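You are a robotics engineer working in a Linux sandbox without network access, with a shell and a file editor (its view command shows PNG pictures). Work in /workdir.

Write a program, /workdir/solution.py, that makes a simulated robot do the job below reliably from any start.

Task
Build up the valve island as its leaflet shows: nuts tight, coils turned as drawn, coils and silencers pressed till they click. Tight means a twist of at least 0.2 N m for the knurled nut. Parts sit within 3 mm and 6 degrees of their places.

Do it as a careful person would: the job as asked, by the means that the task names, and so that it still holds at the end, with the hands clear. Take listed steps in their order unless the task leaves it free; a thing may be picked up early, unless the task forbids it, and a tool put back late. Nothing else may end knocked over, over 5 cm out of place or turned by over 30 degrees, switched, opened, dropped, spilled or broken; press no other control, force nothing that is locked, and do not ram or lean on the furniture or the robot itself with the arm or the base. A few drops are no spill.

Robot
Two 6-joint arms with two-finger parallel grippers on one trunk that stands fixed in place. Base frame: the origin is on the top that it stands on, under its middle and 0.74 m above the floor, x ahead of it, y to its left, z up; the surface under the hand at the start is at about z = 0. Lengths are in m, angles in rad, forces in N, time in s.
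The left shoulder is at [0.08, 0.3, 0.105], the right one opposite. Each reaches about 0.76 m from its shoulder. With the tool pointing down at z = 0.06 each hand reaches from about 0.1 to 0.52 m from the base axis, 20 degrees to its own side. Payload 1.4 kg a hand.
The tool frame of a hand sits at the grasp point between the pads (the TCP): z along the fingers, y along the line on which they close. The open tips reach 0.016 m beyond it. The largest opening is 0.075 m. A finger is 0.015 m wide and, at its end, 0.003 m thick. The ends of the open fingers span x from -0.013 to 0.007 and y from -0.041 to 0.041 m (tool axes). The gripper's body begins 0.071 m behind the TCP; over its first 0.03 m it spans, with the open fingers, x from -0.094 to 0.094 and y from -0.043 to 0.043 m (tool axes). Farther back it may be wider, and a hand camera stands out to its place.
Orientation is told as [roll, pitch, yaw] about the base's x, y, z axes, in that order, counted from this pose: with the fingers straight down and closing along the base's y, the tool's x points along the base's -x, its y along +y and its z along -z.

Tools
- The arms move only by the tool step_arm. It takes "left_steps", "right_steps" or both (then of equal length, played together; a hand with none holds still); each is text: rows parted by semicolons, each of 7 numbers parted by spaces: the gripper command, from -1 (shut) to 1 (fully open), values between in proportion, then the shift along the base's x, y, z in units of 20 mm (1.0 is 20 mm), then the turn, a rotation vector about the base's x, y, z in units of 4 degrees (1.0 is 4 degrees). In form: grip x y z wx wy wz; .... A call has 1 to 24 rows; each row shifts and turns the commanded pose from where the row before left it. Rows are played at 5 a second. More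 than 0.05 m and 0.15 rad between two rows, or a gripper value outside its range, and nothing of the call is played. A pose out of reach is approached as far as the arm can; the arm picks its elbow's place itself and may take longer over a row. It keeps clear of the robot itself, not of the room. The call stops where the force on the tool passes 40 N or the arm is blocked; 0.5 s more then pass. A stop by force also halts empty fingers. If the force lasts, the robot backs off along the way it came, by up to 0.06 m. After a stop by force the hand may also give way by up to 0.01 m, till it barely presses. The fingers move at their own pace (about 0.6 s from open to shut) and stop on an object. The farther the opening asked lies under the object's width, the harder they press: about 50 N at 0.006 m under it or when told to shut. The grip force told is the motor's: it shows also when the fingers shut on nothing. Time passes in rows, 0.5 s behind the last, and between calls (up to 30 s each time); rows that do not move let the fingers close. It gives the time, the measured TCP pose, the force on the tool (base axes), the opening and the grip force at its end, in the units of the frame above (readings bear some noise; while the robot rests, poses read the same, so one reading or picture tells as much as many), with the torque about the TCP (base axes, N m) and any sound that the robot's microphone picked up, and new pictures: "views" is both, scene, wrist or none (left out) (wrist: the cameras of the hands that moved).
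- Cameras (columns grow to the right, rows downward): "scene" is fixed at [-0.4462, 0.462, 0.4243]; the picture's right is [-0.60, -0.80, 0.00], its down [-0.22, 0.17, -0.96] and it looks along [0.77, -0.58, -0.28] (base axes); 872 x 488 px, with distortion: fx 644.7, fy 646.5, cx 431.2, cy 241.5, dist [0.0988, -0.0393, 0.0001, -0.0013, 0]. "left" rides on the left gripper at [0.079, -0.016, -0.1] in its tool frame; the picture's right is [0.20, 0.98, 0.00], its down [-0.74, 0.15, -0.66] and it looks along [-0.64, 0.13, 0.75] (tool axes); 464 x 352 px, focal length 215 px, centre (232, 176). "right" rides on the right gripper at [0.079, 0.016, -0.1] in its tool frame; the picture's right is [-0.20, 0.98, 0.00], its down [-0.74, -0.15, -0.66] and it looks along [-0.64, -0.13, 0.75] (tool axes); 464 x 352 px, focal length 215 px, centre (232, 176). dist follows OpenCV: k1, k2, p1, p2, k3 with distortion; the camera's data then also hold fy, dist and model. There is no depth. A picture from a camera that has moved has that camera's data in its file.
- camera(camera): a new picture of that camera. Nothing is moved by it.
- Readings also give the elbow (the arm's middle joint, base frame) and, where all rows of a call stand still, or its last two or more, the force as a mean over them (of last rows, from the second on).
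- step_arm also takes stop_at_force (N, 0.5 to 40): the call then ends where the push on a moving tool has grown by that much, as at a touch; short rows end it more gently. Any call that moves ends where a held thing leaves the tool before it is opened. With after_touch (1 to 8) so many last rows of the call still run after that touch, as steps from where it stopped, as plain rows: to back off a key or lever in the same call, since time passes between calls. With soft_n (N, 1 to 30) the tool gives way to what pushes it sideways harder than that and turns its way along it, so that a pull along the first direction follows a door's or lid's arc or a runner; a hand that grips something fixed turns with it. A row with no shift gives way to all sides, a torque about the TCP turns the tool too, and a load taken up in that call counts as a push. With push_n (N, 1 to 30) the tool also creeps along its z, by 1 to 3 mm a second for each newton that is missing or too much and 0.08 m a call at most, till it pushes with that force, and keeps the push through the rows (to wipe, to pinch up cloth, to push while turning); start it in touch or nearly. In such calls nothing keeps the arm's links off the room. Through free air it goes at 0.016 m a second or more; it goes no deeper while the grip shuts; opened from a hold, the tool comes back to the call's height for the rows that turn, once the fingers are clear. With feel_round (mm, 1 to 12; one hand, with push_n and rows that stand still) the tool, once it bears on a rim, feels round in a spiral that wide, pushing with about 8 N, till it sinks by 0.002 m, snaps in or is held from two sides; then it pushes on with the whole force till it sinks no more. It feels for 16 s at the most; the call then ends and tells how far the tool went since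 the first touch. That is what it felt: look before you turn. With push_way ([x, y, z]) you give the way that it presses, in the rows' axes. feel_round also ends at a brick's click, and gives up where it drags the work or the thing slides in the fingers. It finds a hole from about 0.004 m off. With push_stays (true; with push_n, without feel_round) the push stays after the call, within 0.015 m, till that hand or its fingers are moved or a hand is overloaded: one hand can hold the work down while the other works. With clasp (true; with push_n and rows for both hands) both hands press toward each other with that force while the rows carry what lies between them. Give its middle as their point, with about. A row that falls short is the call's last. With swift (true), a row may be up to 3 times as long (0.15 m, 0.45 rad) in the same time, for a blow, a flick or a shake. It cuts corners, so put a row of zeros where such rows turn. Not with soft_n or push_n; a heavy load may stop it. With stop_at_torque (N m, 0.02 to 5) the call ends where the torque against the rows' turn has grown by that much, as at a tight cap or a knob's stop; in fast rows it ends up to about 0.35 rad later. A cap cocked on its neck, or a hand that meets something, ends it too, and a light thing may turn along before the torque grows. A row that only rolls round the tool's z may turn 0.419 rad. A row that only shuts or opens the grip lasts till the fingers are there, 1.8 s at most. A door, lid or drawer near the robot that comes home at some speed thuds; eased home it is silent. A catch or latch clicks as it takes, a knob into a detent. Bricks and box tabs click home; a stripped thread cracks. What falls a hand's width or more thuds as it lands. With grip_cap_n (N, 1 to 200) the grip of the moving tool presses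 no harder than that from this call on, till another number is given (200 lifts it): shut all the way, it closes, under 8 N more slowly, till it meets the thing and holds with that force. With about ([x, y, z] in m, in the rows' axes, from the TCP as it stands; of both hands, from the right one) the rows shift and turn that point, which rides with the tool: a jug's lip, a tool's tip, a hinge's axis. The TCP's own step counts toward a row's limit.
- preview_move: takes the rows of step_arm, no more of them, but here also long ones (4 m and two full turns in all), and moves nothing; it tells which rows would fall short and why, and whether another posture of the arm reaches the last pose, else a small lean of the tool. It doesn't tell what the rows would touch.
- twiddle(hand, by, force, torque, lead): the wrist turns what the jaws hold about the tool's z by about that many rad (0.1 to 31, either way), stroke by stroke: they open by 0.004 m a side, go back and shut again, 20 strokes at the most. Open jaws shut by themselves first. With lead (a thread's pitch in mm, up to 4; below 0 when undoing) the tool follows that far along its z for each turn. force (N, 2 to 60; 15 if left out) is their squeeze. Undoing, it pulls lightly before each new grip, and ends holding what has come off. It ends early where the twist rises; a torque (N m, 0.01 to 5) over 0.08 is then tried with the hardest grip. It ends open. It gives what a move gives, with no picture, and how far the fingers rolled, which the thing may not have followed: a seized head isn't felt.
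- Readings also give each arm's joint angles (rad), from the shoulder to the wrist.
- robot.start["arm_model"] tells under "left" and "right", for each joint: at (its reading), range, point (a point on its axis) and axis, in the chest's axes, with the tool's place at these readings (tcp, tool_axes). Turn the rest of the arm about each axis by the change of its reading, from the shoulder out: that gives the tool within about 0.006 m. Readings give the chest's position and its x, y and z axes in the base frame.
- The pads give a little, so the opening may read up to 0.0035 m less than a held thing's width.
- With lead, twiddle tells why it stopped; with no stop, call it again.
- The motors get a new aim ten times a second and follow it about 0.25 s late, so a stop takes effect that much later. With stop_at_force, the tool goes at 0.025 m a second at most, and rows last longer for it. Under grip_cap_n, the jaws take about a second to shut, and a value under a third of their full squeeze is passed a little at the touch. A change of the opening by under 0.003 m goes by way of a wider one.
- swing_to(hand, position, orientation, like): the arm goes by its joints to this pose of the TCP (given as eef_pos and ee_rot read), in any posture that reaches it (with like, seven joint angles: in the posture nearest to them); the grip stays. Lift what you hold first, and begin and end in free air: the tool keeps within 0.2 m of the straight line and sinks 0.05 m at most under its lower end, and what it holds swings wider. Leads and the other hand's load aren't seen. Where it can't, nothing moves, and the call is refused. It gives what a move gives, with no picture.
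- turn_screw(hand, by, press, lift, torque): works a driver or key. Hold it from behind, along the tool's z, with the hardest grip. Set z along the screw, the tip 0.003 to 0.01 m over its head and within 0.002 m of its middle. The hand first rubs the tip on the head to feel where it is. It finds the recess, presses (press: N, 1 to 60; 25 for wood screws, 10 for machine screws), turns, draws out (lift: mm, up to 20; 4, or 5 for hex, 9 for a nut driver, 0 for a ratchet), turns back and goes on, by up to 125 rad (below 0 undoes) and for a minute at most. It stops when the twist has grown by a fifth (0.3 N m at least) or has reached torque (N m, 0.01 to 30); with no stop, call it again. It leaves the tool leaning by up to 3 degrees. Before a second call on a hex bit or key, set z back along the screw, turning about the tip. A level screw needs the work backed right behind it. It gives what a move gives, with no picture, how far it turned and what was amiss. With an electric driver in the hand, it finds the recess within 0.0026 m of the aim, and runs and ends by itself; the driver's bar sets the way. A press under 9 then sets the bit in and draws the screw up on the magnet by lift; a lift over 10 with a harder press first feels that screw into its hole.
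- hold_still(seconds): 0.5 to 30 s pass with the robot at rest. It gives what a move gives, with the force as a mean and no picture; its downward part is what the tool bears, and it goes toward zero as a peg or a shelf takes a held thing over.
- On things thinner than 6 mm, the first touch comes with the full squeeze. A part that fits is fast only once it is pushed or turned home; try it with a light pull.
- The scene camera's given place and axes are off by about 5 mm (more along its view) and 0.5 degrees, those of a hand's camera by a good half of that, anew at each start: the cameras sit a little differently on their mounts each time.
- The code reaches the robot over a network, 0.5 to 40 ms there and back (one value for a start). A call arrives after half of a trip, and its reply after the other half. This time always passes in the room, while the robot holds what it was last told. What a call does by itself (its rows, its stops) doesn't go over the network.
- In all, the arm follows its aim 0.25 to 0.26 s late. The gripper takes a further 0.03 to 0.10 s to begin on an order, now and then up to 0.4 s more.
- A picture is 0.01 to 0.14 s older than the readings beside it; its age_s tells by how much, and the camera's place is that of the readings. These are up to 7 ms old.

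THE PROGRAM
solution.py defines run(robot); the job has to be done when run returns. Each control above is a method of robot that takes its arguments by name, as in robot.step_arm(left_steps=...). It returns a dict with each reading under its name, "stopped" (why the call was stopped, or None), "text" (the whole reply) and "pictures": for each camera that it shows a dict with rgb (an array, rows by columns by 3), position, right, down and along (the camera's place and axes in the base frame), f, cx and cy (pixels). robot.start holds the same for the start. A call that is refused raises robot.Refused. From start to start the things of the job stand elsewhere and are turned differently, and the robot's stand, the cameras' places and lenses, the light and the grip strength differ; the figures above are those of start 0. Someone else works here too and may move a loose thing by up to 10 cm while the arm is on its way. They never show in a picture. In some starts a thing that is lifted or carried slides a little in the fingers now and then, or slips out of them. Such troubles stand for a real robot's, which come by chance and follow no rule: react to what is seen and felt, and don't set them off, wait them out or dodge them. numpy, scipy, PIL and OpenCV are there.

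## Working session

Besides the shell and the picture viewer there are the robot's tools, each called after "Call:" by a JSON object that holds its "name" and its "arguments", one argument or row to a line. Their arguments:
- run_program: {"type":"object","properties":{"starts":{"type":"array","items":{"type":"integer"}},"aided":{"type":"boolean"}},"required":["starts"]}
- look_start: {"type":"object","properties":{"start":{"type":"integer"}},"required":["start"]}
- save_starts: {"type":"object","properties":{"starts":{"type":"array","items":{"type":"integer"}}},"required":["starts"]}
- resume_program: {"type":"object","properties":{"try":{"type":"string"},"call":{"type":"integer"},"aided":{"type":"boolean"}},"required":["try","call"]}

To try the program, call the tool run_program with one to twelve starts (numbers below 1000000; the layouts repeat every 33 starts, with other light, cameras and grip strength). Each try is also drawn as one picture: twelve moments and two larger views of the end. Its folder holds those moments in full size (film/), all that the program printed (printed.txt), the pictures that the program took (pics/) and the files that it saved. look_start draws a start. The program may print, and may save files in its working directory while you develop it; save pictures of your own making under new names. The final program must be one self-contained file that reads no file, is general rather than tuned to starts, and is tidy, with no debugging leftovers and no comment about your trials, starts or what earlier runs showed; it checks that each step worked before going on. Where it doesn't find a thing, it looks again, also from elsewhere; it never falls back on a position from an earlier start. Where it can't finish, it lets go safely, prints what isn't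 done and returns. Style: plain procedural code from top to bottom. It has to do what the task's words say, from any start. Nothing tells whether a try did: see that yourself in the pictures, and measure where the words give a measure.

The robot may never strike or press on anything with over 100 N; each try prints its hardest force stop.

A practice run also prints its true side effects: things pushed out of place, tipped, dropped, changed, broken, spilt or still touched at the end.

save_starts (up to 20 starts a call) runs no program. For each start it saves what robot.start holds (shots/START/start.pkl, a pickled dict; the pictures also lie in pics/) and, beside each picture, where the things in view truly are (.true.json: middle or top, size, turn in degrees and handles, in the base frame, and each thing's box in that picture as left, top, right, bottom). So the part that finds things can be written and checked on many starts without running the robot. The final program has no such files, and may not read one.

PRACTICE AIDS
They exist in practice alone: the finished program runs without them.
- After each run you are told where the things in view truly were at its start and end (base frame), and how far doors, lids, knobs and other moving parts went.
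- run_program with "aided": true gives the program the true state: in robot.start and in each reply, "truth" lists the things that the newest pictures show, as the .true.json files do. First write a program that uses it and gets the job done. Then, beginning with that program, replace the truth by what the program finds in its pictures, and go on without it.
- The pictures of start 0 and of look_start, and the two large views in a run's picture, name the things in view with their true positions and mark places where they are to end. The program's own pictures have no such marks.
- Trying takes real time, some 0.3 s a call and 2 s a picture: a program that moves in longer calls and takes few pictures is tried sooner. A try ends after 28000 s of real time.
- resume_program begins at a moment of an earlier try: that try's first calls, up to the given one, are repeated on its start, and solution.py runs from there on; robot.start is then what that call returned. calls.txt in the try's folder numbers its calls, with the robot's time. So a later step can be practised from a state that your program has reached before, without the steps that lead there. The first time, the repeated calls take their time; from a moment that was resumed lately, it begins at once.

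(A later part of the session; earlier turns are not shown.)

```bash
cd /workdir && cat src/0*.py src/10_*.py src/20_*.py src/30_*.py
```

```text
"""Builds up the valve island: valves, knurled nuts, coils, silencers.

Frames: a hand's frame has x away from its camera, y along the closing line and z up the fingers. A part's
frame lies in its underside, with x toward the valve's pin or the coil's plug. The manifold's frame lies in
the middle of its top, with x toward its back. Shapes are written in mm, everything else is in m and rad.
"""
import itertools

import cv2
import numpy as np
from scipy.optimize import least_squares
from scipy.spatial import ConvexHull
from scipy.spatial.distance import cdist
from scipy.spatial.transform import Rotation

SIDE = {"left": 1.0, "right": -1.0}
OTHER = {"left": "right", "right": "left"}
BASES = {hand: np.array([0.06, 0.3 * side, 0.105]) for hand, side in SIDE.items()}
OPEN = 0.075
JOINT_LOW = np.array([-2.2, -0.85, 0.45, -1.535, -1.535, -2.059])
JOINT_HIGH = np.array([2.2, 2.059, 3.054, 1.535, 1.535, 2.059])


# ---------------------------------------------------------------- frames and kinematics

def rx(a):
    c, s = np.cos(a), np.sin(a)
    return np.array([[1, 0, 0], [0, c, -s], [0, s, c]])


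def ry(a):
    c, s = np.cos(a), np.sin(a)
    return np.array([[c, 0, s], [0, 1, 0], [-s, 0, c]])


def rz(a):
    c, s = np.cos(a), np.sin(a)
    return np.array([[c, -s, 0], [s, c, 0], [0, 0, 1]])


def frame(R=np.eye(3), p=(0, 0, 0)):
    T = np.eye(4)
    T[:3, :3], T[:3, 3] = R, p
    return T


def shift(x=0.0, y=0.0, z=0.0):
    return frame(p=(x, y, z))


def inv(T):
    return frame(T[:3, :3].T, -T[:3, :3].T @ T[:3, 3])


def apply(T, P):
    return np.asarray(P) @ T[:3, :3].T + T[:3, 3]


def moved(T, d):
    """T after a shift d[:3] and a turn d[3:] in its own axes."""
    return T @ frame(cv2.Rodrigues(np.array(d[3:], float))[0], d[:3])


def delta(A, B):
    """The step d for which moved(A, d) is B."""
    T = inv(A) @ B
    return np.r_[T[:3, 3], Rotation.from_matrix(T[:3, :3]).as_rotvec()]


def yaw_of(T):
    return np.arctan2(T[1, 0] - T[0, 1], T[0, 0] + T[1, 1])


def tilt_of(T):
    return np.arccos(np.clip(T[2, 2], -1, 1))


def norm(v):
    return np.linalg.norm(v, axis=-1)


def links(base, q):
    """The frames of the six links and of the hand."""
    out, T = [], np.eye(4)
    for p, R in ((base, rz(q[0])), ((0.02, 0, 0), ry(q[1])), ((0, 0, 0.264), ry(q[2] - np.pi / 2)),
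                 ((0.245, 0, 0.06), ry(q[3] - np.pi / 2)), ((0, 0, -0.074), rx(q[4])), ((0, 0, 0), rz(q[5])),
                 ((-0.044, 0, -0.1663), np.eye(3))):
        T = T @ frame(R, p)
        out.append(T)
    return out


def forward(base, q):
    return links(base, q)[-1]


def inverse(base, T):
    """The joint angles for one or many poses of the hand; NaN beyond the arm's length."""
    x, y, z = np.moveaxis(T[..., :3, :] @ (0.044, 0, 0.1663, 1) - base, -1, 0)
    turn = np.arctan2(y, x)
    R = np.moveaxis(T, (-2, -1), (0, 1))
    ahead, aside = np.cos(turn) * R[0] + np.sin(turn) * R[1], np.cos(turn) * R[1] - np.sin(turn) * R[0]
    pitch = np.arctan2(ahead[2], R[2, 2])
    r, z = np.hypot(x, y) - 0.02 + 0.074 * np.sin(pitch), z + 0.074 * np.cos(pitch)
    upper, fore = 0.264, np.hypot(0.245, 0.06)
    cosine = (r * r + z * z - upper ** 2 - fore ** 2) / (2 * upper * fore)
    bend = np.arccos(np.where(np.abs(cosine) > 1, np.nan, cosine))
    shoulder = np.arctan2(r, z) - np.arctan2(fore * np.sin(bend), upper + fore * cosine)
    elbow = bend + np.arctan2(0.06, 0.245)
    return np.stack([turn, shoulder, elbow, np.pi + pitch - shoulder - elbow,
                     -np.arcsin(np.clip(aside[2], -1, 1)), np.arctan2(aside[0], aside[1])], axis=-1)


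# ---------------------------------------------------------------- shapes

def box(x0, x1, y0, y1, z0, z1):
    return "box", np.array([x0, y0, z0]) / 1000, np.array([x1, y1, z1]) / 1000


def cone(x, y, z0, z1, r0, r1=None):
    return ("cone",) + tuple(v / 1000 for v in (x, y, z0, z1, r0, r1 or r0))


def ring(x, y, z, r):
    return "ring", x / 1000, y / 1000, z / 1000, r / 1000


def line(a, b):
    return "line", np.array(a) / 1000, np.array(b) / 1000


def corners(piece):
    if piece[0] == "box":
        return np.array(list(itertools.product(*zip(piece[1], piece[2]))))
    x, y, z0, z1, r0, r1 = piece[1:]
    a = np.linspace(0, 2 * np.pi, 16, endpoint=False)
    return np.vstack([np.c_[x + r * np.cos(a), y + r * np.sin(a), z + 0 * a] for z, r in ((z0, r0), (z1, r1))])


def shape(*pieces):
    """A model made of pieces, with the corners and face planes of the solid ones."""
    solid = [corners(piece) for piece in pieces if piece[0] in ("box", "cone")]
    planes = [np.unique(ConvexHull(P).equations.round(7), axis=0) for P in solid]
    return {"pieces": pieces, "solids": solid, "planes": planes}


STATIONS = {"blue": 50, "yellow": 0, "red": -50}
PORTS = np.array([(x, y, 0) for y in STATIONS.values() for x in (4, 19, 34)]) / 1000
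MANIFOLD_TOP = 0.032
SHAPES = {
    "manifold": shape(
        box(-45.8, 45.8, -111.9, 111.9, -28.8, 0), box(-50.2, 50.2, -133.2, 133.2, -32, -28.8),
        *[ring(x, y, 0.1, 4.8) for x, y, _ in PORTS * 1000], ring(0, -93.9, 0, 5.4), ring(0, 93.9, 0, 5.4),
        *[cone(-14, y, 0, 40, 3.8) for y in STATIONS.values()],
        *[cone(-34, y, 0, 8.4, 2.9) for y in STATIONS.values()]),
    "valve": shape(box(-44, 44, -14, 14, 0, 27.7), cone(28, 0, 27.7, 51, 4.9), ring(-14, 0, 27.7, 4.15),
                   ring(-34, 0, 27.7, 3.0), ring(-14, 0, 0, 4.15), ring(-34, 0, 0, 3.0)),
    "nut": shape(cone(0, 0, 0, 5, 9), cone(0, 0, 5, 15.8, 13.05), ring(0, 0, 16, 4.15), ring(0, 0, 0, 4.15)),
    "coil": shape(box(-14.9, 14.9, -13.9, 13.9, 0, 25.8), box(14.9, 30.8, -9.8, 9.8, 0.5, 19.7),
                  ring(0, 0, 25.8, 5.05), ring(0, 0, 0, 5.05), ring(23.8, 0, 20.2, 2.2)),
    "silencer": shape(cone(0, 0, 0, 12, 4.9), cone(0, 0, 12, 16.5, 8.8), cone(0, 0, 16.5, 43.3, 8.6, 6.4)),
}

# Corners of the two fingers of the left hand as (x, distance from the pad, z); the right hand is its mirror.
FINGERS = {
    -1: {"tip": (-5.3, -0.2, -14.6), "nail": (-5.7, 2.5, -15.1), "knee": (-6.0, 7.5, 12.9),
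         "knuckle": (-6.1, 24.9, 54.7), "root": (-6.1, 25.0, 62.6), "heel": (10.7, -0.1, -10.8),
         "back": (47.8, 1.8, 34.2), "inner": (-5.5, 4.3, 62.1), "far": (43.9, 24.6, 62.9)},
    1: {"tip": (-4.9, 0.4, -15.1), "nail": (-6.5, 2.4, -14.0), "knee": (-6.6, 7.2, 13.1),
        "knuckle": (-6.5, 22.6, 49.3), "root": (-5.0, 24.4, 59.8), "heel": (6.9, 0.0, -13.4),
        "back": (48.1, 2.1, 33.9), "inner": (-5.5, 4.3, 62.1), "far": (43.9, 24.6, 62.9)},
}


def finger(hand, side, width):
    """The corners of one finger in the hand's frame, in mm."""
    return {name: np.array([x, SIDE[hand] * side * (width * 500 + y), z])
            for name, (x, y, z) in FINGERS[side].items()}


def gripper_shape(hand, width):
    """The edges of the open gripper that its own camera sees."""
    lines = []
    for side in FINGERS:
        at = finger(hand, side, width)
        names = ["back", "heel", "tip", "nail", "knee", "knuckle", "root"] + ["far"] * (side < 0)
        lines += [line(at[a], at[b]) for a, b in zip(names, names[1:])]
    s, half = SIDE[hand], width * 500
    lines.append(line((-5.4, s * (half - 30.5), 64.0), (-5.4, s * (half - 20), 64.0)))
    lines.append(line((2.1, s * (8 - half), 70.7), (2.1, s * (half - 42), 70.7)))
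    return shape(*lines)


# ---------------------------------------------------------------- fitting a shape to a hand camera's picture

FOCAL, CENTRE, SIZE = 214.8, np.array([231.5, 175.5]), (352, 464)


def pixels(Q):
    """Where points given in the camera's frame lie in its picture."""
    return Q[..., :2] / np.maximum(Q[..., 2:], 0.004) * FOCAL + CENTRE


def in_picture(uv, border=0):
    return np.all((uv >= border) & (uv <= np.array(SIZE[::-1]) - 1 - border), axis=-1)


def sample(image, uv, method=cv2.INTER_NEAREST):
    flat = np.asarray(uv, np.float32).reshape(-1, uv.shape[-2], 2)
    out = cv2.remap(image, flat, None, method, borderMode=cv2.BORDER_REPLICATE)
    return out.reshape(uv.shape[:-1] + image.shape[2:])


def paint(mask, solids, X):
    """Marks in the mask what the solids cover when they stand at X in the camera's frame."""
    for P in solids:
        Q = apply(X, P)
        if Q[:, 2].max() > 0.02:
            hull = cv2.convexHull((pixels(Q).clip(-4000, 4000) * 8).astype(np.int32))
            cv2.fillConvexPoly(mask, hull, 1, shift=3)
    return mask


def grown(mask, by):
    return cv2.dilate(mask.astype(np.uint8), cv2.getStructuringElement(cv2.MORPH_ELLIPSE, (2 * by + 1,) * 2))


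def hidden(P, eye, planes):
    """Which points have one of the convex solids between themselves and the eye."""
    out = np.zeros(len(P), bool)
    for E in planes:
        slope = (P - eye) @ E[:, :3].T + 1e-12
        t = -(E[:, :3] @ eye + E[:, 3] + 1e-4) / slope
        out |= np.where(slope < 0, t, 0).max(1).clip(0) < np.where(slope > 0, t, 1).min(1).clip(None, 1)
    return out


def outline(model, eye, step):
    """Points on the model's edges that the eye can see, and the edges' directions there."""
    lines, circles = [], []
    for piece in model["pieces"]:
        if piece[0] == "box":
            c = corners(piece)
            lines += [(c[i], c[i | bit]) for i in range(8) for bit in (1, 2, 4) if not i & bit]
        elif piece[0] == "line":
            lines.append(piece[1:])
        elif piece[0] == "ring":
            circles.append(piece[1:])
        else:
            x, y, z0, z1, r0, r1 = piece[1:]
            circles += [(x, y, z0, r0), (x, y, z1, r1)]
            radius = r0 + (r1 - r0) * (eye[2] - z0) / (z1 - z0)
            half = np.arccos(np.clip(radius / np.hypot(eye[0] - x, eye[1] - y), -1, 1))
            for a in np.arctan2(eye[1] - y, eye[0] - x) + np.array([-half, half]):
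                lines.append([np.array([x + r * np.cos(a), y + r * np.sin(a), z]) for z, r in ((z0, r0), (z1, r1))])
    P, D = [], []
    for a, b in lines:
        n = max(2, int(norm(b - a) / step))
        P.append(a + np.outer((np.arange(n) + 0.5) / n, b - a))
        D.append(np.tile((b - a) / norm(b - a), (n, 1)))
    for x, y, z, r in circles:
        a = np.linspace(0, 2 * np.pi, max(16, int(9 * r / step)), endpoint=False)
        P.append(np.c_[x + r * np.cos(a), y + r * np.sin(a), z + 0 * a])
        D.append(np.c_[-np.sin(a), np.cos(a), 0 * a])
    P, D = np.vstack(P), np.vstack(D)
    seen = ~hidden(P, eye, model["planes"])
    return P[seen], D[seen]


def match_edges(image, mask, model, X, reach):
    """Seeks, across each visible edge point of the model, the edge in the picture."""
    eye = inv(X)[:3, 3]
    P, D = outline(model, eye, 3 * min(norm(eye), 0.3) / FOCAL)
    Q = apply(X, P)
    uv = pixels(Q)
    ok = (Q[:, 2] > 0.02) & in_picture(uv, 3)
    if ok.sum() >= 12:
        ok &= sample(mask, uv) == 0
    if ok.sum() < 12:
        return None
    P, D, Q, uv = P[ok], D[ok], Q[ok], uv[ok]
    along = pixels(apply(X, P + D * 1e-4)) - uv
    along /= norm(along)[:, None] + 1e-12
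    across = np.c_[-along[:, 1], along[:, 0]]
    s = np.arange(-reach - 1, reach + 1.01, 0.5)
    strip = sum(sample(image, (uv + k * along)[:, None] + across[:, None] * s[:, None], cv2.INTER_CUBIC)
                for k in (-1, 0, 1)) / 3
    slope = norm(strip[:, 2:] - strip[:, :-2])
    before, here, after, s = slope[:, :-2], slope[:, 1:-1], slope[:, 2:], s[2:-2]
    merit = (here >= before) * (here > after) * np.minimum(here, 60) ** 0.7 * np.exp(-(s / reach) ** 2)
    best = np.arange(len(P)), merit.argmax(1)
    bend = np.minimum(before[best] - 2 * here[best] + after[best], -1e-6)
    pull = FOCAL / Q[:, 2:] * np.c_[across, -(across * Q[:, :2]).sum(1) / Q[:, 2]] @ X[:3, :3]
    return {"offset": s[best[1]] + 0.25 * np.clip((before[best] - after[best]) / bend, -1, 1),
            "weight": (merit[best] > 0) * np.clip((here[best] - 3.5) / 10, 0, 1),
            "jacobian": np.c_[pull, np.cross(P, pull)], "seen": ok.mean(), "uv": uv}


def spread(*sigma):
    """The covariance of a pose from its spreads in mm (three) and degrees (three)."""
    return np.diag(np.r_[np.array(sigma[:3]) / 1000, np.radians(sigma[3:])] ** 2)


def fit(image, mask, model, X, covariance, reaches=(5, 3, 2, 2), expected=None):
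    """Moves the model from its pose X in the camera's frame onto the picture's edges.

    Gives the pose, the share of the edge points that met an edge (score), the share that was in view (seen)
    and what the picture alone tells about the pose (information).
    """
    expected = X if expected is None else expected
    prior = np.linalg.inv(covariance)
    for reach in reaches:
        found = match_edges(image, mask, model, X, reach)
        if found is None:
            return {"pose": X, "score": 0.0, "seen": 0.0, "count": 0}
        J, offset, step, off = found["jacobian"], found["offset"], np.zeros(6), delta(expected, X)
        for scale in (0.6, 0.6, 0.4, 0.3, 0.3, 0.3):
            w = found["weight"] / (1 + ((offset - J @ step) / (reach * scale)) ** 2) ** 2
            information = J.T @ (J * w[:, None])
            step = np.linalg.solve(information + prior, J.T @ (w * offset) - prior @ off)
        X = moved(X, step)
    met = (found["weight"] > 0.15) & (np.abs(offset - J @ step) < 0.8)
    return {"pose": X, "score": met.mean(), "seen": found["seen"], "count": met.sum(), "information": information,
            "uv": found["uv"], "met": met,  # DEV
            }


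def dark_spots(rgb):
    """The middles and long diameters of the dark ellipses in a picture."""
    grey = cv2.GaussianBlur(rgb.max(2), (0, 0), 0.7)
    out = []
    for level in (18, 25, 35, 48, 65, 85, 110, 140):
        for contour in cv2.findContours((grey < level).astype(np.uint8), cv2.RETR_LIST, cv2.CHAIN_APPROX_NONE)[0]:
            if not 8 < len(contour) < 150 or cv2.contourArea(contour, True) > 0:
                continue
            middle, (a, b), angle = cv2.fitEllipse(contour)
            if not (2 < a and b < 3.5 * a) or any(norm(np.subtract(middle, spot[:2])) < 3 for spot in out):
                continue
            radii = norm((contour[:, 0] - middle) @ rz(np.radians(angle))[:2, :2] / (a, b))
            if radii.std() * np.sqrt(a * b) < 0.4:
                out.append((*middle, b + 1))
    return np.reshape(out, (-1, 3))

cat: 'src/0*.py': No such file or directory
```

```bash
cd /workdir && cat src/40_*.py src/50_*.py src/60_*.py
```

```text
# ---------------------------------------------------------------- what is known, and the arms' calibration

MOUNTS = {
    hand: frame(np.diag([-1.0, 1, -1]) @ Rotation.from_rotvec(turn).as_matrix(), (-0.0786, -0.016 * SIDE[hand], 0.1003))
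    for hand, turn in (("left", (-0.599, -0.488, 1.304)), ("right", (-0.514, -0.632, 1.690)))}
OFFSET_SPREAD = np.radians([0.7, 0.6, 0.6, 3.0, 3.0, 3.0])
JOINT_PLAY = np.radians([0.08, 0.08, 0.1, 0.3, 0.2, 0.15])

ARMS = {}
WORLD = {}


def begin(robot):
    WORLD.clear()
    WORLD.update(robot=robot, manifold=None, sightings=[], views=[], parts=[], leaflet=None, heard="",
                 chance=np.random.default_rng(0))
    for hand in SIDE:
        ARMS[hand] = {"offsets": np.zeros(6), "base": BASES[hand], "mount": MOUNTS[hand],
                      "finger_mount": MOUNTS[hand], "grip": OPEN, "held": None}
    note(robot.start)
    for arm in ARMS.values():
        arm.update(aim=arm["read"], home=arm["joints"])


def note(reply):
    """Takes over the readings of a reply."""
    for hand, arm in ARMS.items():
        arm["read"] = frame(Rotation.from_euler("xyz", reply[hand + "_ee_rot"]).as_matrix(), reply[hand + "_eef_pos"])
        s, q = SIDE[hand], reply[hand + "_joint angles"]
        told = np.array([-s * q[0], q[1], q[3], q[4], s * (q[5] - np.pi / 2), s * q[6]])
        finer = inverse(BASES[hand], arm["read"])
        arm["joints"] = finer if np.abs(finer - told).max() < 0.02 else told
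        arm["width"] = reply[hand + "_width"]
        arm["force"] = np.array(reply[hand + "_ft_force"])
        arm["torque"] = np.array(reply[hand + "_torque"])
    return reply


def joints(hand):
    return ARMS[hand]["joints"] + ARMS[hand]["offsets"]


def hand_pose(hand):
    return forward(ARMS[hand]["base"], joints(hand))


def camera_pose(view):
    arm = ARMS[view["hand"]]
    return forward(arm["base"], view["joints"] + arm["offsets"]) @ arm["mount"]


def gripper_mask(hand, width):
    solids = [corners(box(-5, 90, -40, 40, 69, 88))]
    for side in FINGERS:
        at = finger(hand, side, width)
        solids.append(np.array([at[name] for name in ("tip", "nail", "heel", "knee", "back", "inner")]) / 1000)
        solids.append(np.array([at[name] for name in at if name not in ("tip", "nail", "heel")]
                               + [at["back"] + (30, 0, 34)]) / 1000)
    solids.append(corners(box(-6, 40, SIDE[hand] * (width * 500 - 36), SIDE[hand] * (width * 500 + 25), 63, 70)))
    return grown(paint(np.zeros(SIZE, np.uint8), solids, inv(ARMS[hand]["mount"])), 3)


def calibrate_mount(hand, views):
    """Finds where the camera sits on the hand from how it sees the open fingers."""
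    nominal, nothing = inv(MOUNTS[hand]), np.zeros(SIZE, np.uint8)
    lever = twists(np.eye(4), MOUNTS[hand])
    covariance = lever @ spread(3, 3, 4, 0.2, 0.2, 0.2) @ lever.T

    def fit_view(view, X, reaches):
        return fit(view["image"], nothing, gripper_shape(hand, view["width"]), X, covariance, reaches, nominal)

    starts = [shift(x, y, z) @ nominal for x in (-0.004, 0, 0.004) for y in (-0.004, 0, 0.004) for z in (-0.003, 0.003)]
    rough = max((fit_view(view, X, (8, 6, 4, 3, 2)) for view in views[:2] for X in starts), key=lambda f: f["score"])
    steps = [delta(MOUNTS[hand], inv(fit_view(view, rough["pose"], (3, 2, 2))["pose"])) for view in views]
    ARMS[hand]["mount"] = ARMS[hand]["finger_mount"] = moved(MOUNTS[hand], np.median(steps, axis=0))
    log('mount', hand, rough['score'], np.median(steps, axis=0) * 1e3, np.std(steps, axis=0) * 1e3)  # DEV


def twists(T, about):
    """How T moves, in its own axes, when it rides on the frame `about` and that shifts or turns."""
    R, p = T[:3, :3].T @ about[:3, :3], apply(inv(T), about[:3, 3])
    return np.block([[R, np.cross(p, R.T).T], [np.zeros((3, 3)), R]])


def joint_twists(T, hand, q):
    axes = zip(links(ARMS[hand]["base"], q + ARMS[hand]["offsets"]), (5, 4, 4, 4, 3, 5))
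    return np.stack([twists(T, link)[:, axis] for link, axis in axes], axis=1)


def add_sighting(view, found):
    """Keeps a fit of the manifold for the calibration."""
    J = joint_twists(camera_pose(view) @ found["pose"], view["hand"], view["joints"])
    covariance = np.linalg.inv(found["information"] + np.eye(6)) + J * JOINT_PLAY ** 2 @ J.T
    WORLD["sightings"].append({"hand": view["hand"], "joints": view["joints"], "pose": found["pose"],
                               "weight": np.linalg.inv(covariance + spread(0.2, 0.2, 0.2, 0.05, 0.05, 0.05))})


def calibrate():
    """Solves for the manifold's place and each arm's joint offsets, base and camera mount from all sightings."""
    unit, mount_spread = np.eye(34), np.r_[[0.0005] * 3, np.radians([0.15] * 3)]
    rows = {hand: np.split(unit[first:first + 15], [6, 9]) for hand, first in zip(ARMS, (4, 19))}
    for tolerance in (1e9, 1e9, 100, 20, 20, 20):
        M = WORLD["manifold"]
        terms = [(unit[:4], np.array([0, 0, MANIFOLD_TOP - M[2, 3], 0]), np.diag([1, 1, 0.0002 ** -2, 1]))]
        for hand, arm in ARMS.items():
            offsets, base, mount = rows[hand]
            home = frame(p=forward(arm["base"], arm["home"] + arm["offsets"])[:3, 3])
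            terms += [(offsets, -arm["offsets"], np.diag(OFFSET_SPREAD ** -2)),
                      (mount, delta(arm["mount"], arm["finger_mount"]), np.diag(mount_spread ** -2)),
                      (base + joint_twists(home, hand, arm["home"])[:3] @ offsets,
                       (forward(BASES[hand], arm["home"]) - home)[:3, 3], np.eye(3) / 0.003 ** 2)]
        for sighting in WORLD["sightings"]:
            offsets, base, mount = rows[sighting["hand"]]
            camera = camera_pose(sighting)
            seen = camera @ sighting["pose"]
            J = (joint_twists(seen, sighting["hand"], sighting["joints"]) @ offsets + twists(seen, camera) @ mount
                 + twists(seen, np.eye(4))[:, :3] @ base - np.eye(6)[:, [0, 1, 2, 5]] @ unit[:4])
            error = delta(seen, M)
            sighting["misfit"] = error @ sighting["weight"] @ error
            terms.append((J, error, sighting["weight"] / (1 + sighting["misfit"] / tolerance)))
        step = np.linalg.solve(sum(J.T @ W @ J for J, _, W in terms), sum(J.T @ W @ error for J, error, W in terms))
        WORLD["manifold"] = moved(M, np.r_[step[:3], 0, 0, step[3]])
        for hand, arm in ARMS.items():
            offsets, base, mount = (block @ step for block in rows[hand])
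            arm.update(offsets=arm["offsets"] + offsets, base=arm["base"] + base, mount=moved(arm["mount"], mount))


def on_plane(camera, uv, z):
    """The points at height z that a camera sees at these pixels."""
    rays = np.c_[(uv - CENTRE) / FOCAL, np.ones(len(uv))] @ camera[:3, :3].T
    return camera[:3, 3] + rays * ((z - camera[2, 3]) / np.minimum(rays[:, 2:], -1e-3))


def find_manifold(view):
    """Fits the bare manifold in a view, starting from the pattern of its nine ports."""
    camera, spots = camera_pose(view), dark_spots(view["rgb"])
    P = on_plane(camera, spots[:, :2], MANIFOLD_TOP)
    size = spots[:, 2] / FOCAL * apply(inv(camera), P)[:, 2]
    keep = (size > 0.006) & (size < 0.02)
    spots, z = spots[keep], P[keep, 0] + 1j * P[keep, 1]
    ports, guesses = PORTS[:, 0] + 1j * PORTS[:, 1], {}
    for (i, j), a in itertools.product(itertools.permutations(range(len(z)), 2), range(6)):
        turn = (z[j] - z[i]) / (ports[a + 3] - ports[a])
        if 0.75 < abs(turn) < 1.33:
            gap = np.abs(((ports - ports[a]) * turn + z[i])[:, None] - z)
            hit = gap.min(1) < 0.005
            if hit.sum() >= 5:
                middle = z[i] - turn * ports[a]
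                guesses[tuple(np.where(hit, gap.argmin(1), -1))] = (
                    hit.sum() - gap.min(1)[hit].sum() / 0.01,
                    frame(rz(np.angle(turn)), (middle.real, middle.imag, MANIFOLD_TOP)))
    fits = []
    for match in sorted(guesses, key=lambda m: -guesses[m][0])[:6]:
        X, match = inv(camera) @ guesses[match][1], np.array(match)

        def misfit(d):
            seen = pixels(apply(moved(X, d), PORTS[match >= 0]))
            return np.r_[(seen - spots[match[match >= 0], :2]).ravel() / 0.3, d[3:] / 0.06]

        X = moved(X, least_squares(misfit, np.zeros(6), loss="soft_l1").x)
        fits.append(fit(view["image"], view["mask"], SHAPES["manifold"], X, spread(10, 10, 10, 3, 3, 3), (5, 4, 3, 2, 2)))
    fits = [f for f in fits if f["score"] > 0.62 and f["count"] > 150 and tilt_of(camera @ f["pose"]) < 0.25]
    return max(fits, key=lambda f: f["score"], default=None)


# ---------------------------------------------------------------- room to move

def beads(a, b, radius, spacing):
    """Balls in a row from a to b (mm), as rows of x, y, z and radius in m."""
    n = int(norm(np.subtract(b, a)) / spacing) + 2
    return np.c_[np.linspace(a, b, n), np.full(n, radius)] / 1000


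def placed(T, balls):
    return np.c_[apply(T, balls[:, :3]), balls[:, 3]]


POLE = np.vstack([beads((0, 0, 0), (0, 0, 25), 52, 25), beads((0, 0, 60), (-5, 0, 85), 40, 25),
                  beads((-10, 0, 110), (-200, 0, 600), 21, 25)])
UPPER_ARM = np.vstack([beads((0, 0, 0), (0, 0, 45), 44, 25), beads((0, 0, 70), (0, 0, 190), 34, 25),
                       beads((0, 0, 215), (0, 0, 264), 46, 25)])
FOREARM = beads((45, 0, 55), (245, 0, 60), 35, 25)
WRIST = beads((45, 0, -30), (50, 0, -74), 38, 50)
FOOT_PLATES = [corners(box(24, 96, y - 100, y + 100, 0, 3)) for y in (-300, 300)]
LOOSE_TOP = 0.055
CELL = 0.01
GRID = np.stack(np.meshgrid(np.arange(-0.4, 1.0, CELL), np.arange(-1.1, 1.1, CELL), 0.0, indexing="ij"), -1)[:, :, 0]


def on_map(table, P):
    """What a map of the table holds under these points."""
    cells = np.rint((P[..., :2] - GRID[0, 0, :2]) / CELL).astype(int).clip(0, np.array(table.shape) - 1)
    return table[cells[..., 0], cells[..., 1]]


def hand_balls(hand, width):
    """Balls that cover the hand, its camera and its fingers."""
    half, s = max(43, width * 500 + 25) - 4, SIDE[hand]
    rail = [(-3, -half, 66), (48, -half, 66), (90, -half, 73), (90, half, 73), (48, half, 66), (-3, half, 66)]
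    rows = [beads(a, b, 4, 16) for a, b in zip(rail, rail[1:] + rail[:1])]
    rows += [beads((44, 0, 115), (44, 0, 190), 35, 40), beads((-86, -17 * s, 108), (-84, -17 * s, 110), 19, 9),
             beads((-65, -14 * s, 118), (0, 0, 145), 11, 25)]
    for side in (-1, 1):
        y = side * (width * 500 + np.array([1, 2, 6.5, 23, 16]))
        rows += [beads(a, b, 1, 6) for a, b in (
            ((-6, y[1], -15), (11, y[1], -15)), ((-6, y[1], -15), (-6, y[2], 13)), ((-6, y[2], 13), (-6, y[3], 52)),
            ((11, y[1], -15), (31, y[2], 13)), ((31, y[2], 13), (48, y[4], 34)), ((48, y[4], 34), (72, y[3], 62)),
            ((11, y[0], -13), (72, y[0], 62)))]
    return np.vstack(rows)


def part_balls(kind):
    """Balls along the edges of a part."""
    rows = []
    for P in SHAPES[kind]["solids"]:
        if len(P) == 8:
            rows += [beads(P[i] * 1000, P[i | bit] * 1000, 0, 8) for i in range(8) for bit in (1, 2, 4) if not i & bit]
        else:
            rows.append(np.c_[P[::2], np.zeros(len(P) // 2)])
    return np.vstack(rows)


def arm_balls(hand, frames):
    """Balls that cover the arm's foot and its two long links."""
    foot = beads((60, 300 * SIDE[hand], 0), (60, 300 * SIDE[hand], 60), 38, 30)
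    return foot, np.vstack([placed(frames[1], UPPER_ARM), placed(frames[2], FOREARM)])


def whole_arm(hand):
    frames = links(ARMS[hand]["base"], joints(hand))
    return np.vstack([*arm_balls(hand, frames), placed(frames[3], WRIST), placed(frames[6], hand_balls(hand, OPEN))])


def things(but=()):
    """What stands on the table, as pairs of pose and solids."""
    out = [(part["pose"], SHAPES[part["kind"]]["solids"]) for part in WORLD["parts"]
           if part["state"] != "held" and not any(part is other for other in but)]
    out.append((np.eye(4), FOOT_PLATES))
    if WORLD["manifold"] is not None:
        out.append((WORLD["manifold"], SHAPES["manifold"]["solids"] + [corners(box(-60, -46, -64, 64, -22, -6))]))
    if WORLD["leaflet"] is not None:
        out.append((WORLD["leaflet"], [corners(box(0, 120, -210, 210, 0, 320))]))
    return out


def room(hand, width=None, held=None, but=(), floor=LOOSE_TOP):
    """Gathers what clearance() needs: the moving balls and all that they must keep off."""
    arm = ARMS[hand]
    tool = hand_balls(hand, arm["width"] if width is None else width)
    held = held or arm["held"]
    if held:
        tool = np.vstack([tool, placed(held["in_hand"], part_balls(held["kind"]))])
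    boxes = [(inv(T), P.min(0), P.max(0)) for T, solids in things(but) for P in solids]
    into, low, high = (np.array(column) for column in zip(*boxes))
    return {"hand": hand, "tool": tool, "fixed": np.vstack([POLE, whole_arm(OTHER[hand])]) + (0, 0, 0, 0.004),
            "floor": floor, "turn": into[:, :3, :3].transpose(0, 2, 1),
            "offset": (into[:, :3, 3] - (low + high) / 2)[:, None], "half": (high - low)[:, None] / 2}


def ball_gap(A, B):
    return (cdist(A[:, :3], B[:, :3]) - A[:, 3:] - B[:, 3]).min()


def clearance(space, q):
    """The least distance of the arm at these joint angles from anything else."""
    frames = links(ARMS[space["hand"]]["base"], q)
    tool = np.vstack([placed(frames[6], space["tool"]), placed(frames[3], WRIST)])
    foot, arm = arm_balls(space["hand"], frames)
    balls = np.vstack([tool, arm[5:]])
    beyond = np.abs(balls[:, :3] @ space["turn"] + space["offset"]) - space["half"]
    gaps = norm(beyond.clip(0)) + beyond.max(2).clip(None, 0) - balls[:, 3]
    wrist_ahead = apply(inv(frames[0]), frames[4][:3, 3])[0] - 0.06
    return min(gaps.min(), ball_gap(balls, space["fixed"]), ball_gap(tool, np.vstack([foot, arm[:-4]])), wrist_ahead,
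               (tool[:, 2] - tool[:, 3]).min() - space["floor"], (on_map(WORLD["open"], balls) - balls[:, 3]).min())


def between(a, b, step):
    """Joint angles on the way from a to b, with the wrist's joints allowed longer steps."""
    return np.linspace(a, b, int(norm((b - a) * (1, 1, 1, 0.7, 0.6, 0.5)) / step) + 2)[1:]


def route(space, start, goal, margin):
    """Joint angles through which the arm gets from start to goal with room to spare, or None."""
    ends = [(q, clearance(space, q)) for q in (start, goal)]

    def free(q):
        return clearance(space, q) > min([margin] + [gap - 0.002 + 0.03 * norm(q - end) for end, gap in ends])

    def open_way(a, b):
        way = between(a, b, 0.035)
        return all(free(q) for q in way[2::5]) and all(free(q) for q in way)

    if open_way(start, goal):
        return [goal]
    chance = np.random.default_rng(0)
    trees = [[(start, [])], [(goal, [goal])]]
    for attempt in range(300):
        share = (0.5, 0.0, 1.0)[attempt % 3] if attempt < 12 else chance.uniform()
        q = start + share * (goal - start)
        lift = 0.08 * (attempt // 3 + 1) if attempt < 12 else chance.uniform(0, 0.4)
        q = q + lift * np.array([0, -0.6, -0.4, 0.6, 0, 0]) + chance.normal(0, 0.3 * (attempt >= 12), 6)
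        q = q.clip(JOINT_LOW + 0.12, JOINT_HIGH - 0.12)
        if not free(q) or tilt_of(forward(BASES["left"], q)) > 1.0:
            continue
        ways = [next((way for node, way in sorted(tree, key=lambda n: norm(n[0] - q))[:3] if open_way(node, q)), None)
                for tree in trees]
        if None not in ways:
            return ways[0] + [q] + ways[1][::-1]
        for tree, way in zip(trees, ways):
            if way is not None:
                tree.append((q, way + [q]))
    return None


# ---------------------------------------------------------------- moving

def play(hand, aims, **options):
    """Sends the hand through these poses (as the motors read them); tells whether it ran to their end."""
    arm, path = ARMS[hand], [ARMS[hand]["aim"]]
    for aim in aims:
        last, d = path[-1], delta(path[-1], aim)
        n = int(max(norm(d[:3]) / 0.045, norm(d[3:]) / 0.145)) + 1
        path += [moved(last, d * k / n) for k in range(1, n)] + [aim]
    for first in range(1, len(path), 24):
        rows = []
        for aim in path[first:first + 24]:
            step = (aim[:3, 3] - arm["aim"][:3, 3]) / 0.02
            turn = Rotation.from_matrix(aim[:3, :3] @ arm["aim"][:3, :3].T).as_rotvec() / np.radians(4)
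            rows.append(" ".join("%.4f" % v for v in (2 * arm["grip"] / OPEN - 1, *step, *turn)))
            arm["aim"] = aim
        reply = note(WORLD["robot"].step_arm(**{hand + "_steps": "; ".join(rows)}, **options))
        WORLD["heard"] += str(reply.get("heard") or "")
        log('play', hand, len(rows), options, 'lag', mm(delta(arm['aim'], arm['read'])), 'F', arm['force'], 'T', arm['torque'], 'w', arm['width'], reply[hand + '_grasp_force'])  # DEV
        lag = norm(delta(arm["aim"], arm["read"]) * (1, 1, 1, 0.1, 0.1, 0.1))
        if reply["stopped"] or lag > (0.01 if "out of reach" in reply["text"] else 0.04):
            arm["aim"] = arm["read"]
            return False
    return True


def as_read(hand, T):
    """The pose that the motors read when the hand truly is at T."""
    q = inverse(ARMS[hand]["base"], T)
    if np.isnan(q).any():
        return T @ inv(hand_pose(hand)) @ ARMS[hand]["read"]
    return forward(BASES[hand], q - ARMS[hand]["offsets"])


def leeway(hand, T):
    """How far the joints stay from their limits at one or many poses; below zero out of reach."""
    q = inverse(ARMS[hand]["base"], T)
    both = np.stack([q, q - ARMS[hand]["offsets"]])
    return np.nan_to_num(np.minimum(both - JOINT_LOW, JOINT_HIGH - both).min(axis=(0, -1)), nan=-1.0)


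def reach(hand, T, spare=0.01):
    """The joint angles for the pose T if the arm can take them, else None."""
    return inverse(ARMS[hand]["base"], T) if leeway(hand, T) > spare else None


def glide(hand, T, stride=0.02, **options):
    """Moves the hand straight to T."""
    start, goal = ARMS[hand]["aim"], as_read(hand, T)
    d = delta(start, goal)
    n = int(max(norm(d[:3]) / stride, norm(d[3:]) / 0.12)) + 1
    return play(hand, [moved(start, d * (k + 1) / n) for k in range(n)], **options)


def travel(hand, goal, margin=0.02):
    """Takes the arm to these joint angles round all that is in the way; tells whether it got there."""
    arm, start = ARMS[hand], joints(hand)
    space = room(hand)
    stops = route(space, start, goal, margin) or route(space, start, goal, margin / 3)
    if stops is None:
        log('no route', hand, start, goal)  # DEV
        return False
    way = np.vstack([between(a, b, 0.06) for a, b in zip([start] + stops, stops)])
    return play(hand, [forward(BASES[hand], q - arm["offsets"]) for q in way])


def grip(hand, width, **options):
    ARMS[hand]["grip"] = min(max(width, 0.0), OPEN)
    return play(hand, [ARMS[hand]["aim"]], **options)


# ---------------------------------------------------------------- looking round

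TABLE_TONE = np.array([-0.31, 0.0], np.float32)
PARKED = np.array([0.0, -0.4, 1.75, 1.4, 0.0, 0.0])


def tones(rgb):
    """Red and blue against green, as logarithms."""
    level = np.log(cv2.GaussianBlur(np.asarray(rgb, np.float32), (0, 0), 0.9) + 6)
    return level[..., ::2] - level[..., 1:2]


def balance_colours(hand, rgb):
    """Finds a camera's colour cast from the grey gripper and the table."""
    tone = tones(rgb)
    off = tone - TABLE_TONE
    table = norm(off - np.median(tone[300:340, 120:340], axis=(0, 1))) < 0.15
    ARMS[hand]["cast"] = np.median(off[table], axis=0) if table.any() else np.zeros(2, np.float32)


def look(hand, picture=None):
    """A picture of the hand's camera, with all that is needed to use it later."""
    rgb = (picture or WORLD["robot"].camera(camera=hand)["pictures"][hand])["rgb"]
    rgb = np.ascontiguousarray(rgb, np.uint8)
    arm = ARMS[hand]
    if "cast" not in arm:
        balance_colours(hand, rgb)
    view = {"hand": hand, "rgb": rgb, "image": cv2.GaussianBlur(rgb.astype(np.float32), (0, 0), 0.6),
            "joints": arm["joints"], "width": arm["width"], "tone": tones(rgb) - arm["cast"]}
    into, robot = inv(camera_pose(view)), np.zeros(SIZE, np.uint8)
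    own = arm_balls(hand, links(arm["base"], joints(hand)))
    for ball in placed(into, np.vstack([POLE, whole_arm(OTHER[hand]), *own])):
        if ball[2] > 0.02:
            cv2.circle(robot, pixels(ball[:3]).astype(int).tolist(), int((ball[3] + 0.003) * FOCAL / ball[2]), 1, -1)
    view["mask"] = gripper_mask(hand, arm["width"]) | robot
    table, green = (norm(view["tone"] - TABLE_TONE) < 0.15) & (view["mask"] == 0), view["image"][..., 1]
    view["light"] = green / (np.median(green[table]) if table.any() else 100)
    view["table"] = (table & (view["light"] > 0.38)).astype(np.uint8)
    return view


def in_sight(camera, mask, P, far):
    """Which points a camera sees from near enough and steeply enough, and their pixels."""
    Q = apply(inv(camera), P)
    uv, distance = pixels(Q), norm(Q)
    seen = in_picture(uv, 6) & (distance < far) & (camera[2, 3] - P[..., 2] > 0.45 * distance)
    return seen & (sample(mask, uv) == 0), uv


def footprint(T, solids, margin):
    """The cells of the map that lie under the solids or near them."""
    cells = (apply(T, np.vstack(solids))[:, 1::-1] - GRID[0, 0, 1::-1]) / CELL
    under = cv2.fillConvexPoly(np.zeros(GRID.shape[:2], np.uint8), cv2.convexHull(np.rint(cells).astype(np.int32)), 1)
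    return grown(under, round(margin / CELL)) > 0


def map_table():
    """Maps where bare table was seen. Wide stretches without any may hold something tall, and the arms keep off."""
    bare, looks = np.zeros(GRID.shape[:2], bool), np.zeros(GRID.shape[:2])
    for view in WORLD["views"]:
        camera = camera_pose(view)
        seen, uv = in_sight(camera, view["mask"], GRID, 0.6)
        bare |= seen & (sample(cv2.erode(view["table"], np.ones((5, 5), np.uint8)), uv) > 0)
        looks += in_sight(camera, grown(view["mask"], 10), GRID, 0.45)[0] * view["fresh"]
    known = bare | (GRID[..., 0] < 0.33) & (np.abs(GRID[..., 1]) < 0.39) | (norm(np.abs(GRID) - (0, 0.3, 0)) < 0.16)
    for T, solids in things():
        known |= footprint(T, solids, 0.04)
    wide = grown(cv2.distanceTransform((~known).astype(np.uint8), cv2.DIST_L2, 5) > 9, 13) & ~known
    inside, outside = (cv2.distanceTransform(cells, cv2.DIST_L2, 5) for cells in (wide, 1 - wide))
    WORLD.update(bare=bare, looks=looks, open=(outside - inside) * CELL)


def go_and_look(hand, merit, least):
    """Looks from the posture whose camera pose has the most merit, if that is worth it."""
    arm, chance, space = ARMS[hand], WORLD["chance"], room(hand)
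    Q = chance.uniform((-1.9, -0.7, 0.8, -0.75, -0.25, -1.95), (1.9, 0.9, 2.4, 0.25, 0.25, 1.95), (1500, 6))
    Q[:, 3] += np.pi - Q[:, 1] - Q[:, 2]
    poses = [(q, forward(arm["base"], q)) for q in Q[Q[:, 3] < 1.42]]
    rated = [(merit(T @ arm["mount"]), q) for q, T in poses if 0.095 < T[2, 3] < 0.26]
    rated = sorted((r for r in rated if r[0] > least), key=lambda r: -r[0] / (6 + norm(r[1] - joints(hand))))
    for q in itertools.islice((q for _, q in rated if clearance(space, q) > 0.025), 3):
        if travel(hand, q, 0.025):
            return look(hand)
    return None


def keep(view):
    """Adds a view to what is known of the table."""
    WORLD["views"].append(view)
    view["fresh"] = True
    found = find_manifold(view)
    if found:
        add_sighting(view, found)
        if WORLD["manifold"] is None:
            seen = camera_pose(view) @ found["pose"]
            WORLD["manifold"] = frame(rz(yaw_of(seen)), (*seen[:2, 3], MANIFOLD_TOP))
        calibrate()
    map_table()


def sweep(hand):
    """Looks over the arm's half of the table until all of it was seen twice."""
    mask, cells = grown(gripper_mask(hand, OPEN), 10), GRID[::3, ::3]
    half = (cells[..., 0] > 0) & (cells[..., 1] * SIDE[hand] > -0.03) & (norm(cells - BASES[hand]) < 0.68)
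    half &= norm(cells - BASES[hand] * (1, 1, 0)) > 0.06
    for _ in range(14):
        looks, inside = WORLD["looks"][::3, ::3], WORLD["open"][::3, ::3]
        need = half * ((looks == 0) * (inside > -0.06) + (inside > 0.01) * (2 - looks).clip(0) ** 2)
        P, need = cells[need > 0], need[need > 0]
        view = len(P) and go_and_look(hand, lambda camera: need @ in_sight(camera, mask, P, 0.45)[0], 10)
        if not view:
            break
        keep(view)


def look_at(hand, point, distance, earlier=()):
    """Looks at a point from about this distance, and otherwise than from the earlier camera poses."""
    mask = grown(gripper_mask(hand, OPEN), 20)

    def merit(camera):
        seen, uv = in_sight(camera, mask, np.array([point]), 0.45)
        novelty = min([1.0] + [norm(delta(camera, other) * (5, 5, 5, 1, 1, 1)) for other in earlier if seen[0]])
        off = np.r_[(uv[0] - (232, 100)) / (200, 110), (norm(camera[:3, 3] - point) - distance) / 0.12]
        return seen[0] * novelty / (1 + off @ off)

    return go_and_look(hand, merit, 0.02)


def park(hand):
    return np.abs(joints(hand) - PARKED).max() < 0.12 or travel(hand, PARKED)


def survey():
    """Draws both arms back, calibrates them and maps the table."""
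    first = {hand: look(hand, WORLD["robot"].start["pictures"][hand]) for hand in SIDE}
    for hand in SIDE:
        play(hand, [forward(BASES[hand], q) for q in between(joints(hand), PARKED, 0.06)])
    for hand in SIDE:
        view = look(hand)
        calibrate_mount(hand, [first[hand], view])
        keep(look(hand, view))
    for hand in SIDE:
        sweep(hand)
        park(hand)
    for hand in SIDE:
        calibrate_mount(hand, [view for view in WORLD["views"] if view["hand"] == hand])
        for _ in range(6):
            earlier = [camera_pose(s) for s in WORLD["sightings"] if s["hand"] == hand and norm(s["pose"][:3, 3]) < 0.3]
            view = len(earlier) < 6 and look_at(hand, WORLD["manifold"][:3, 3], 0.19, earlier)
            if not view:
                break
            keep(view)
        park(hand)
```

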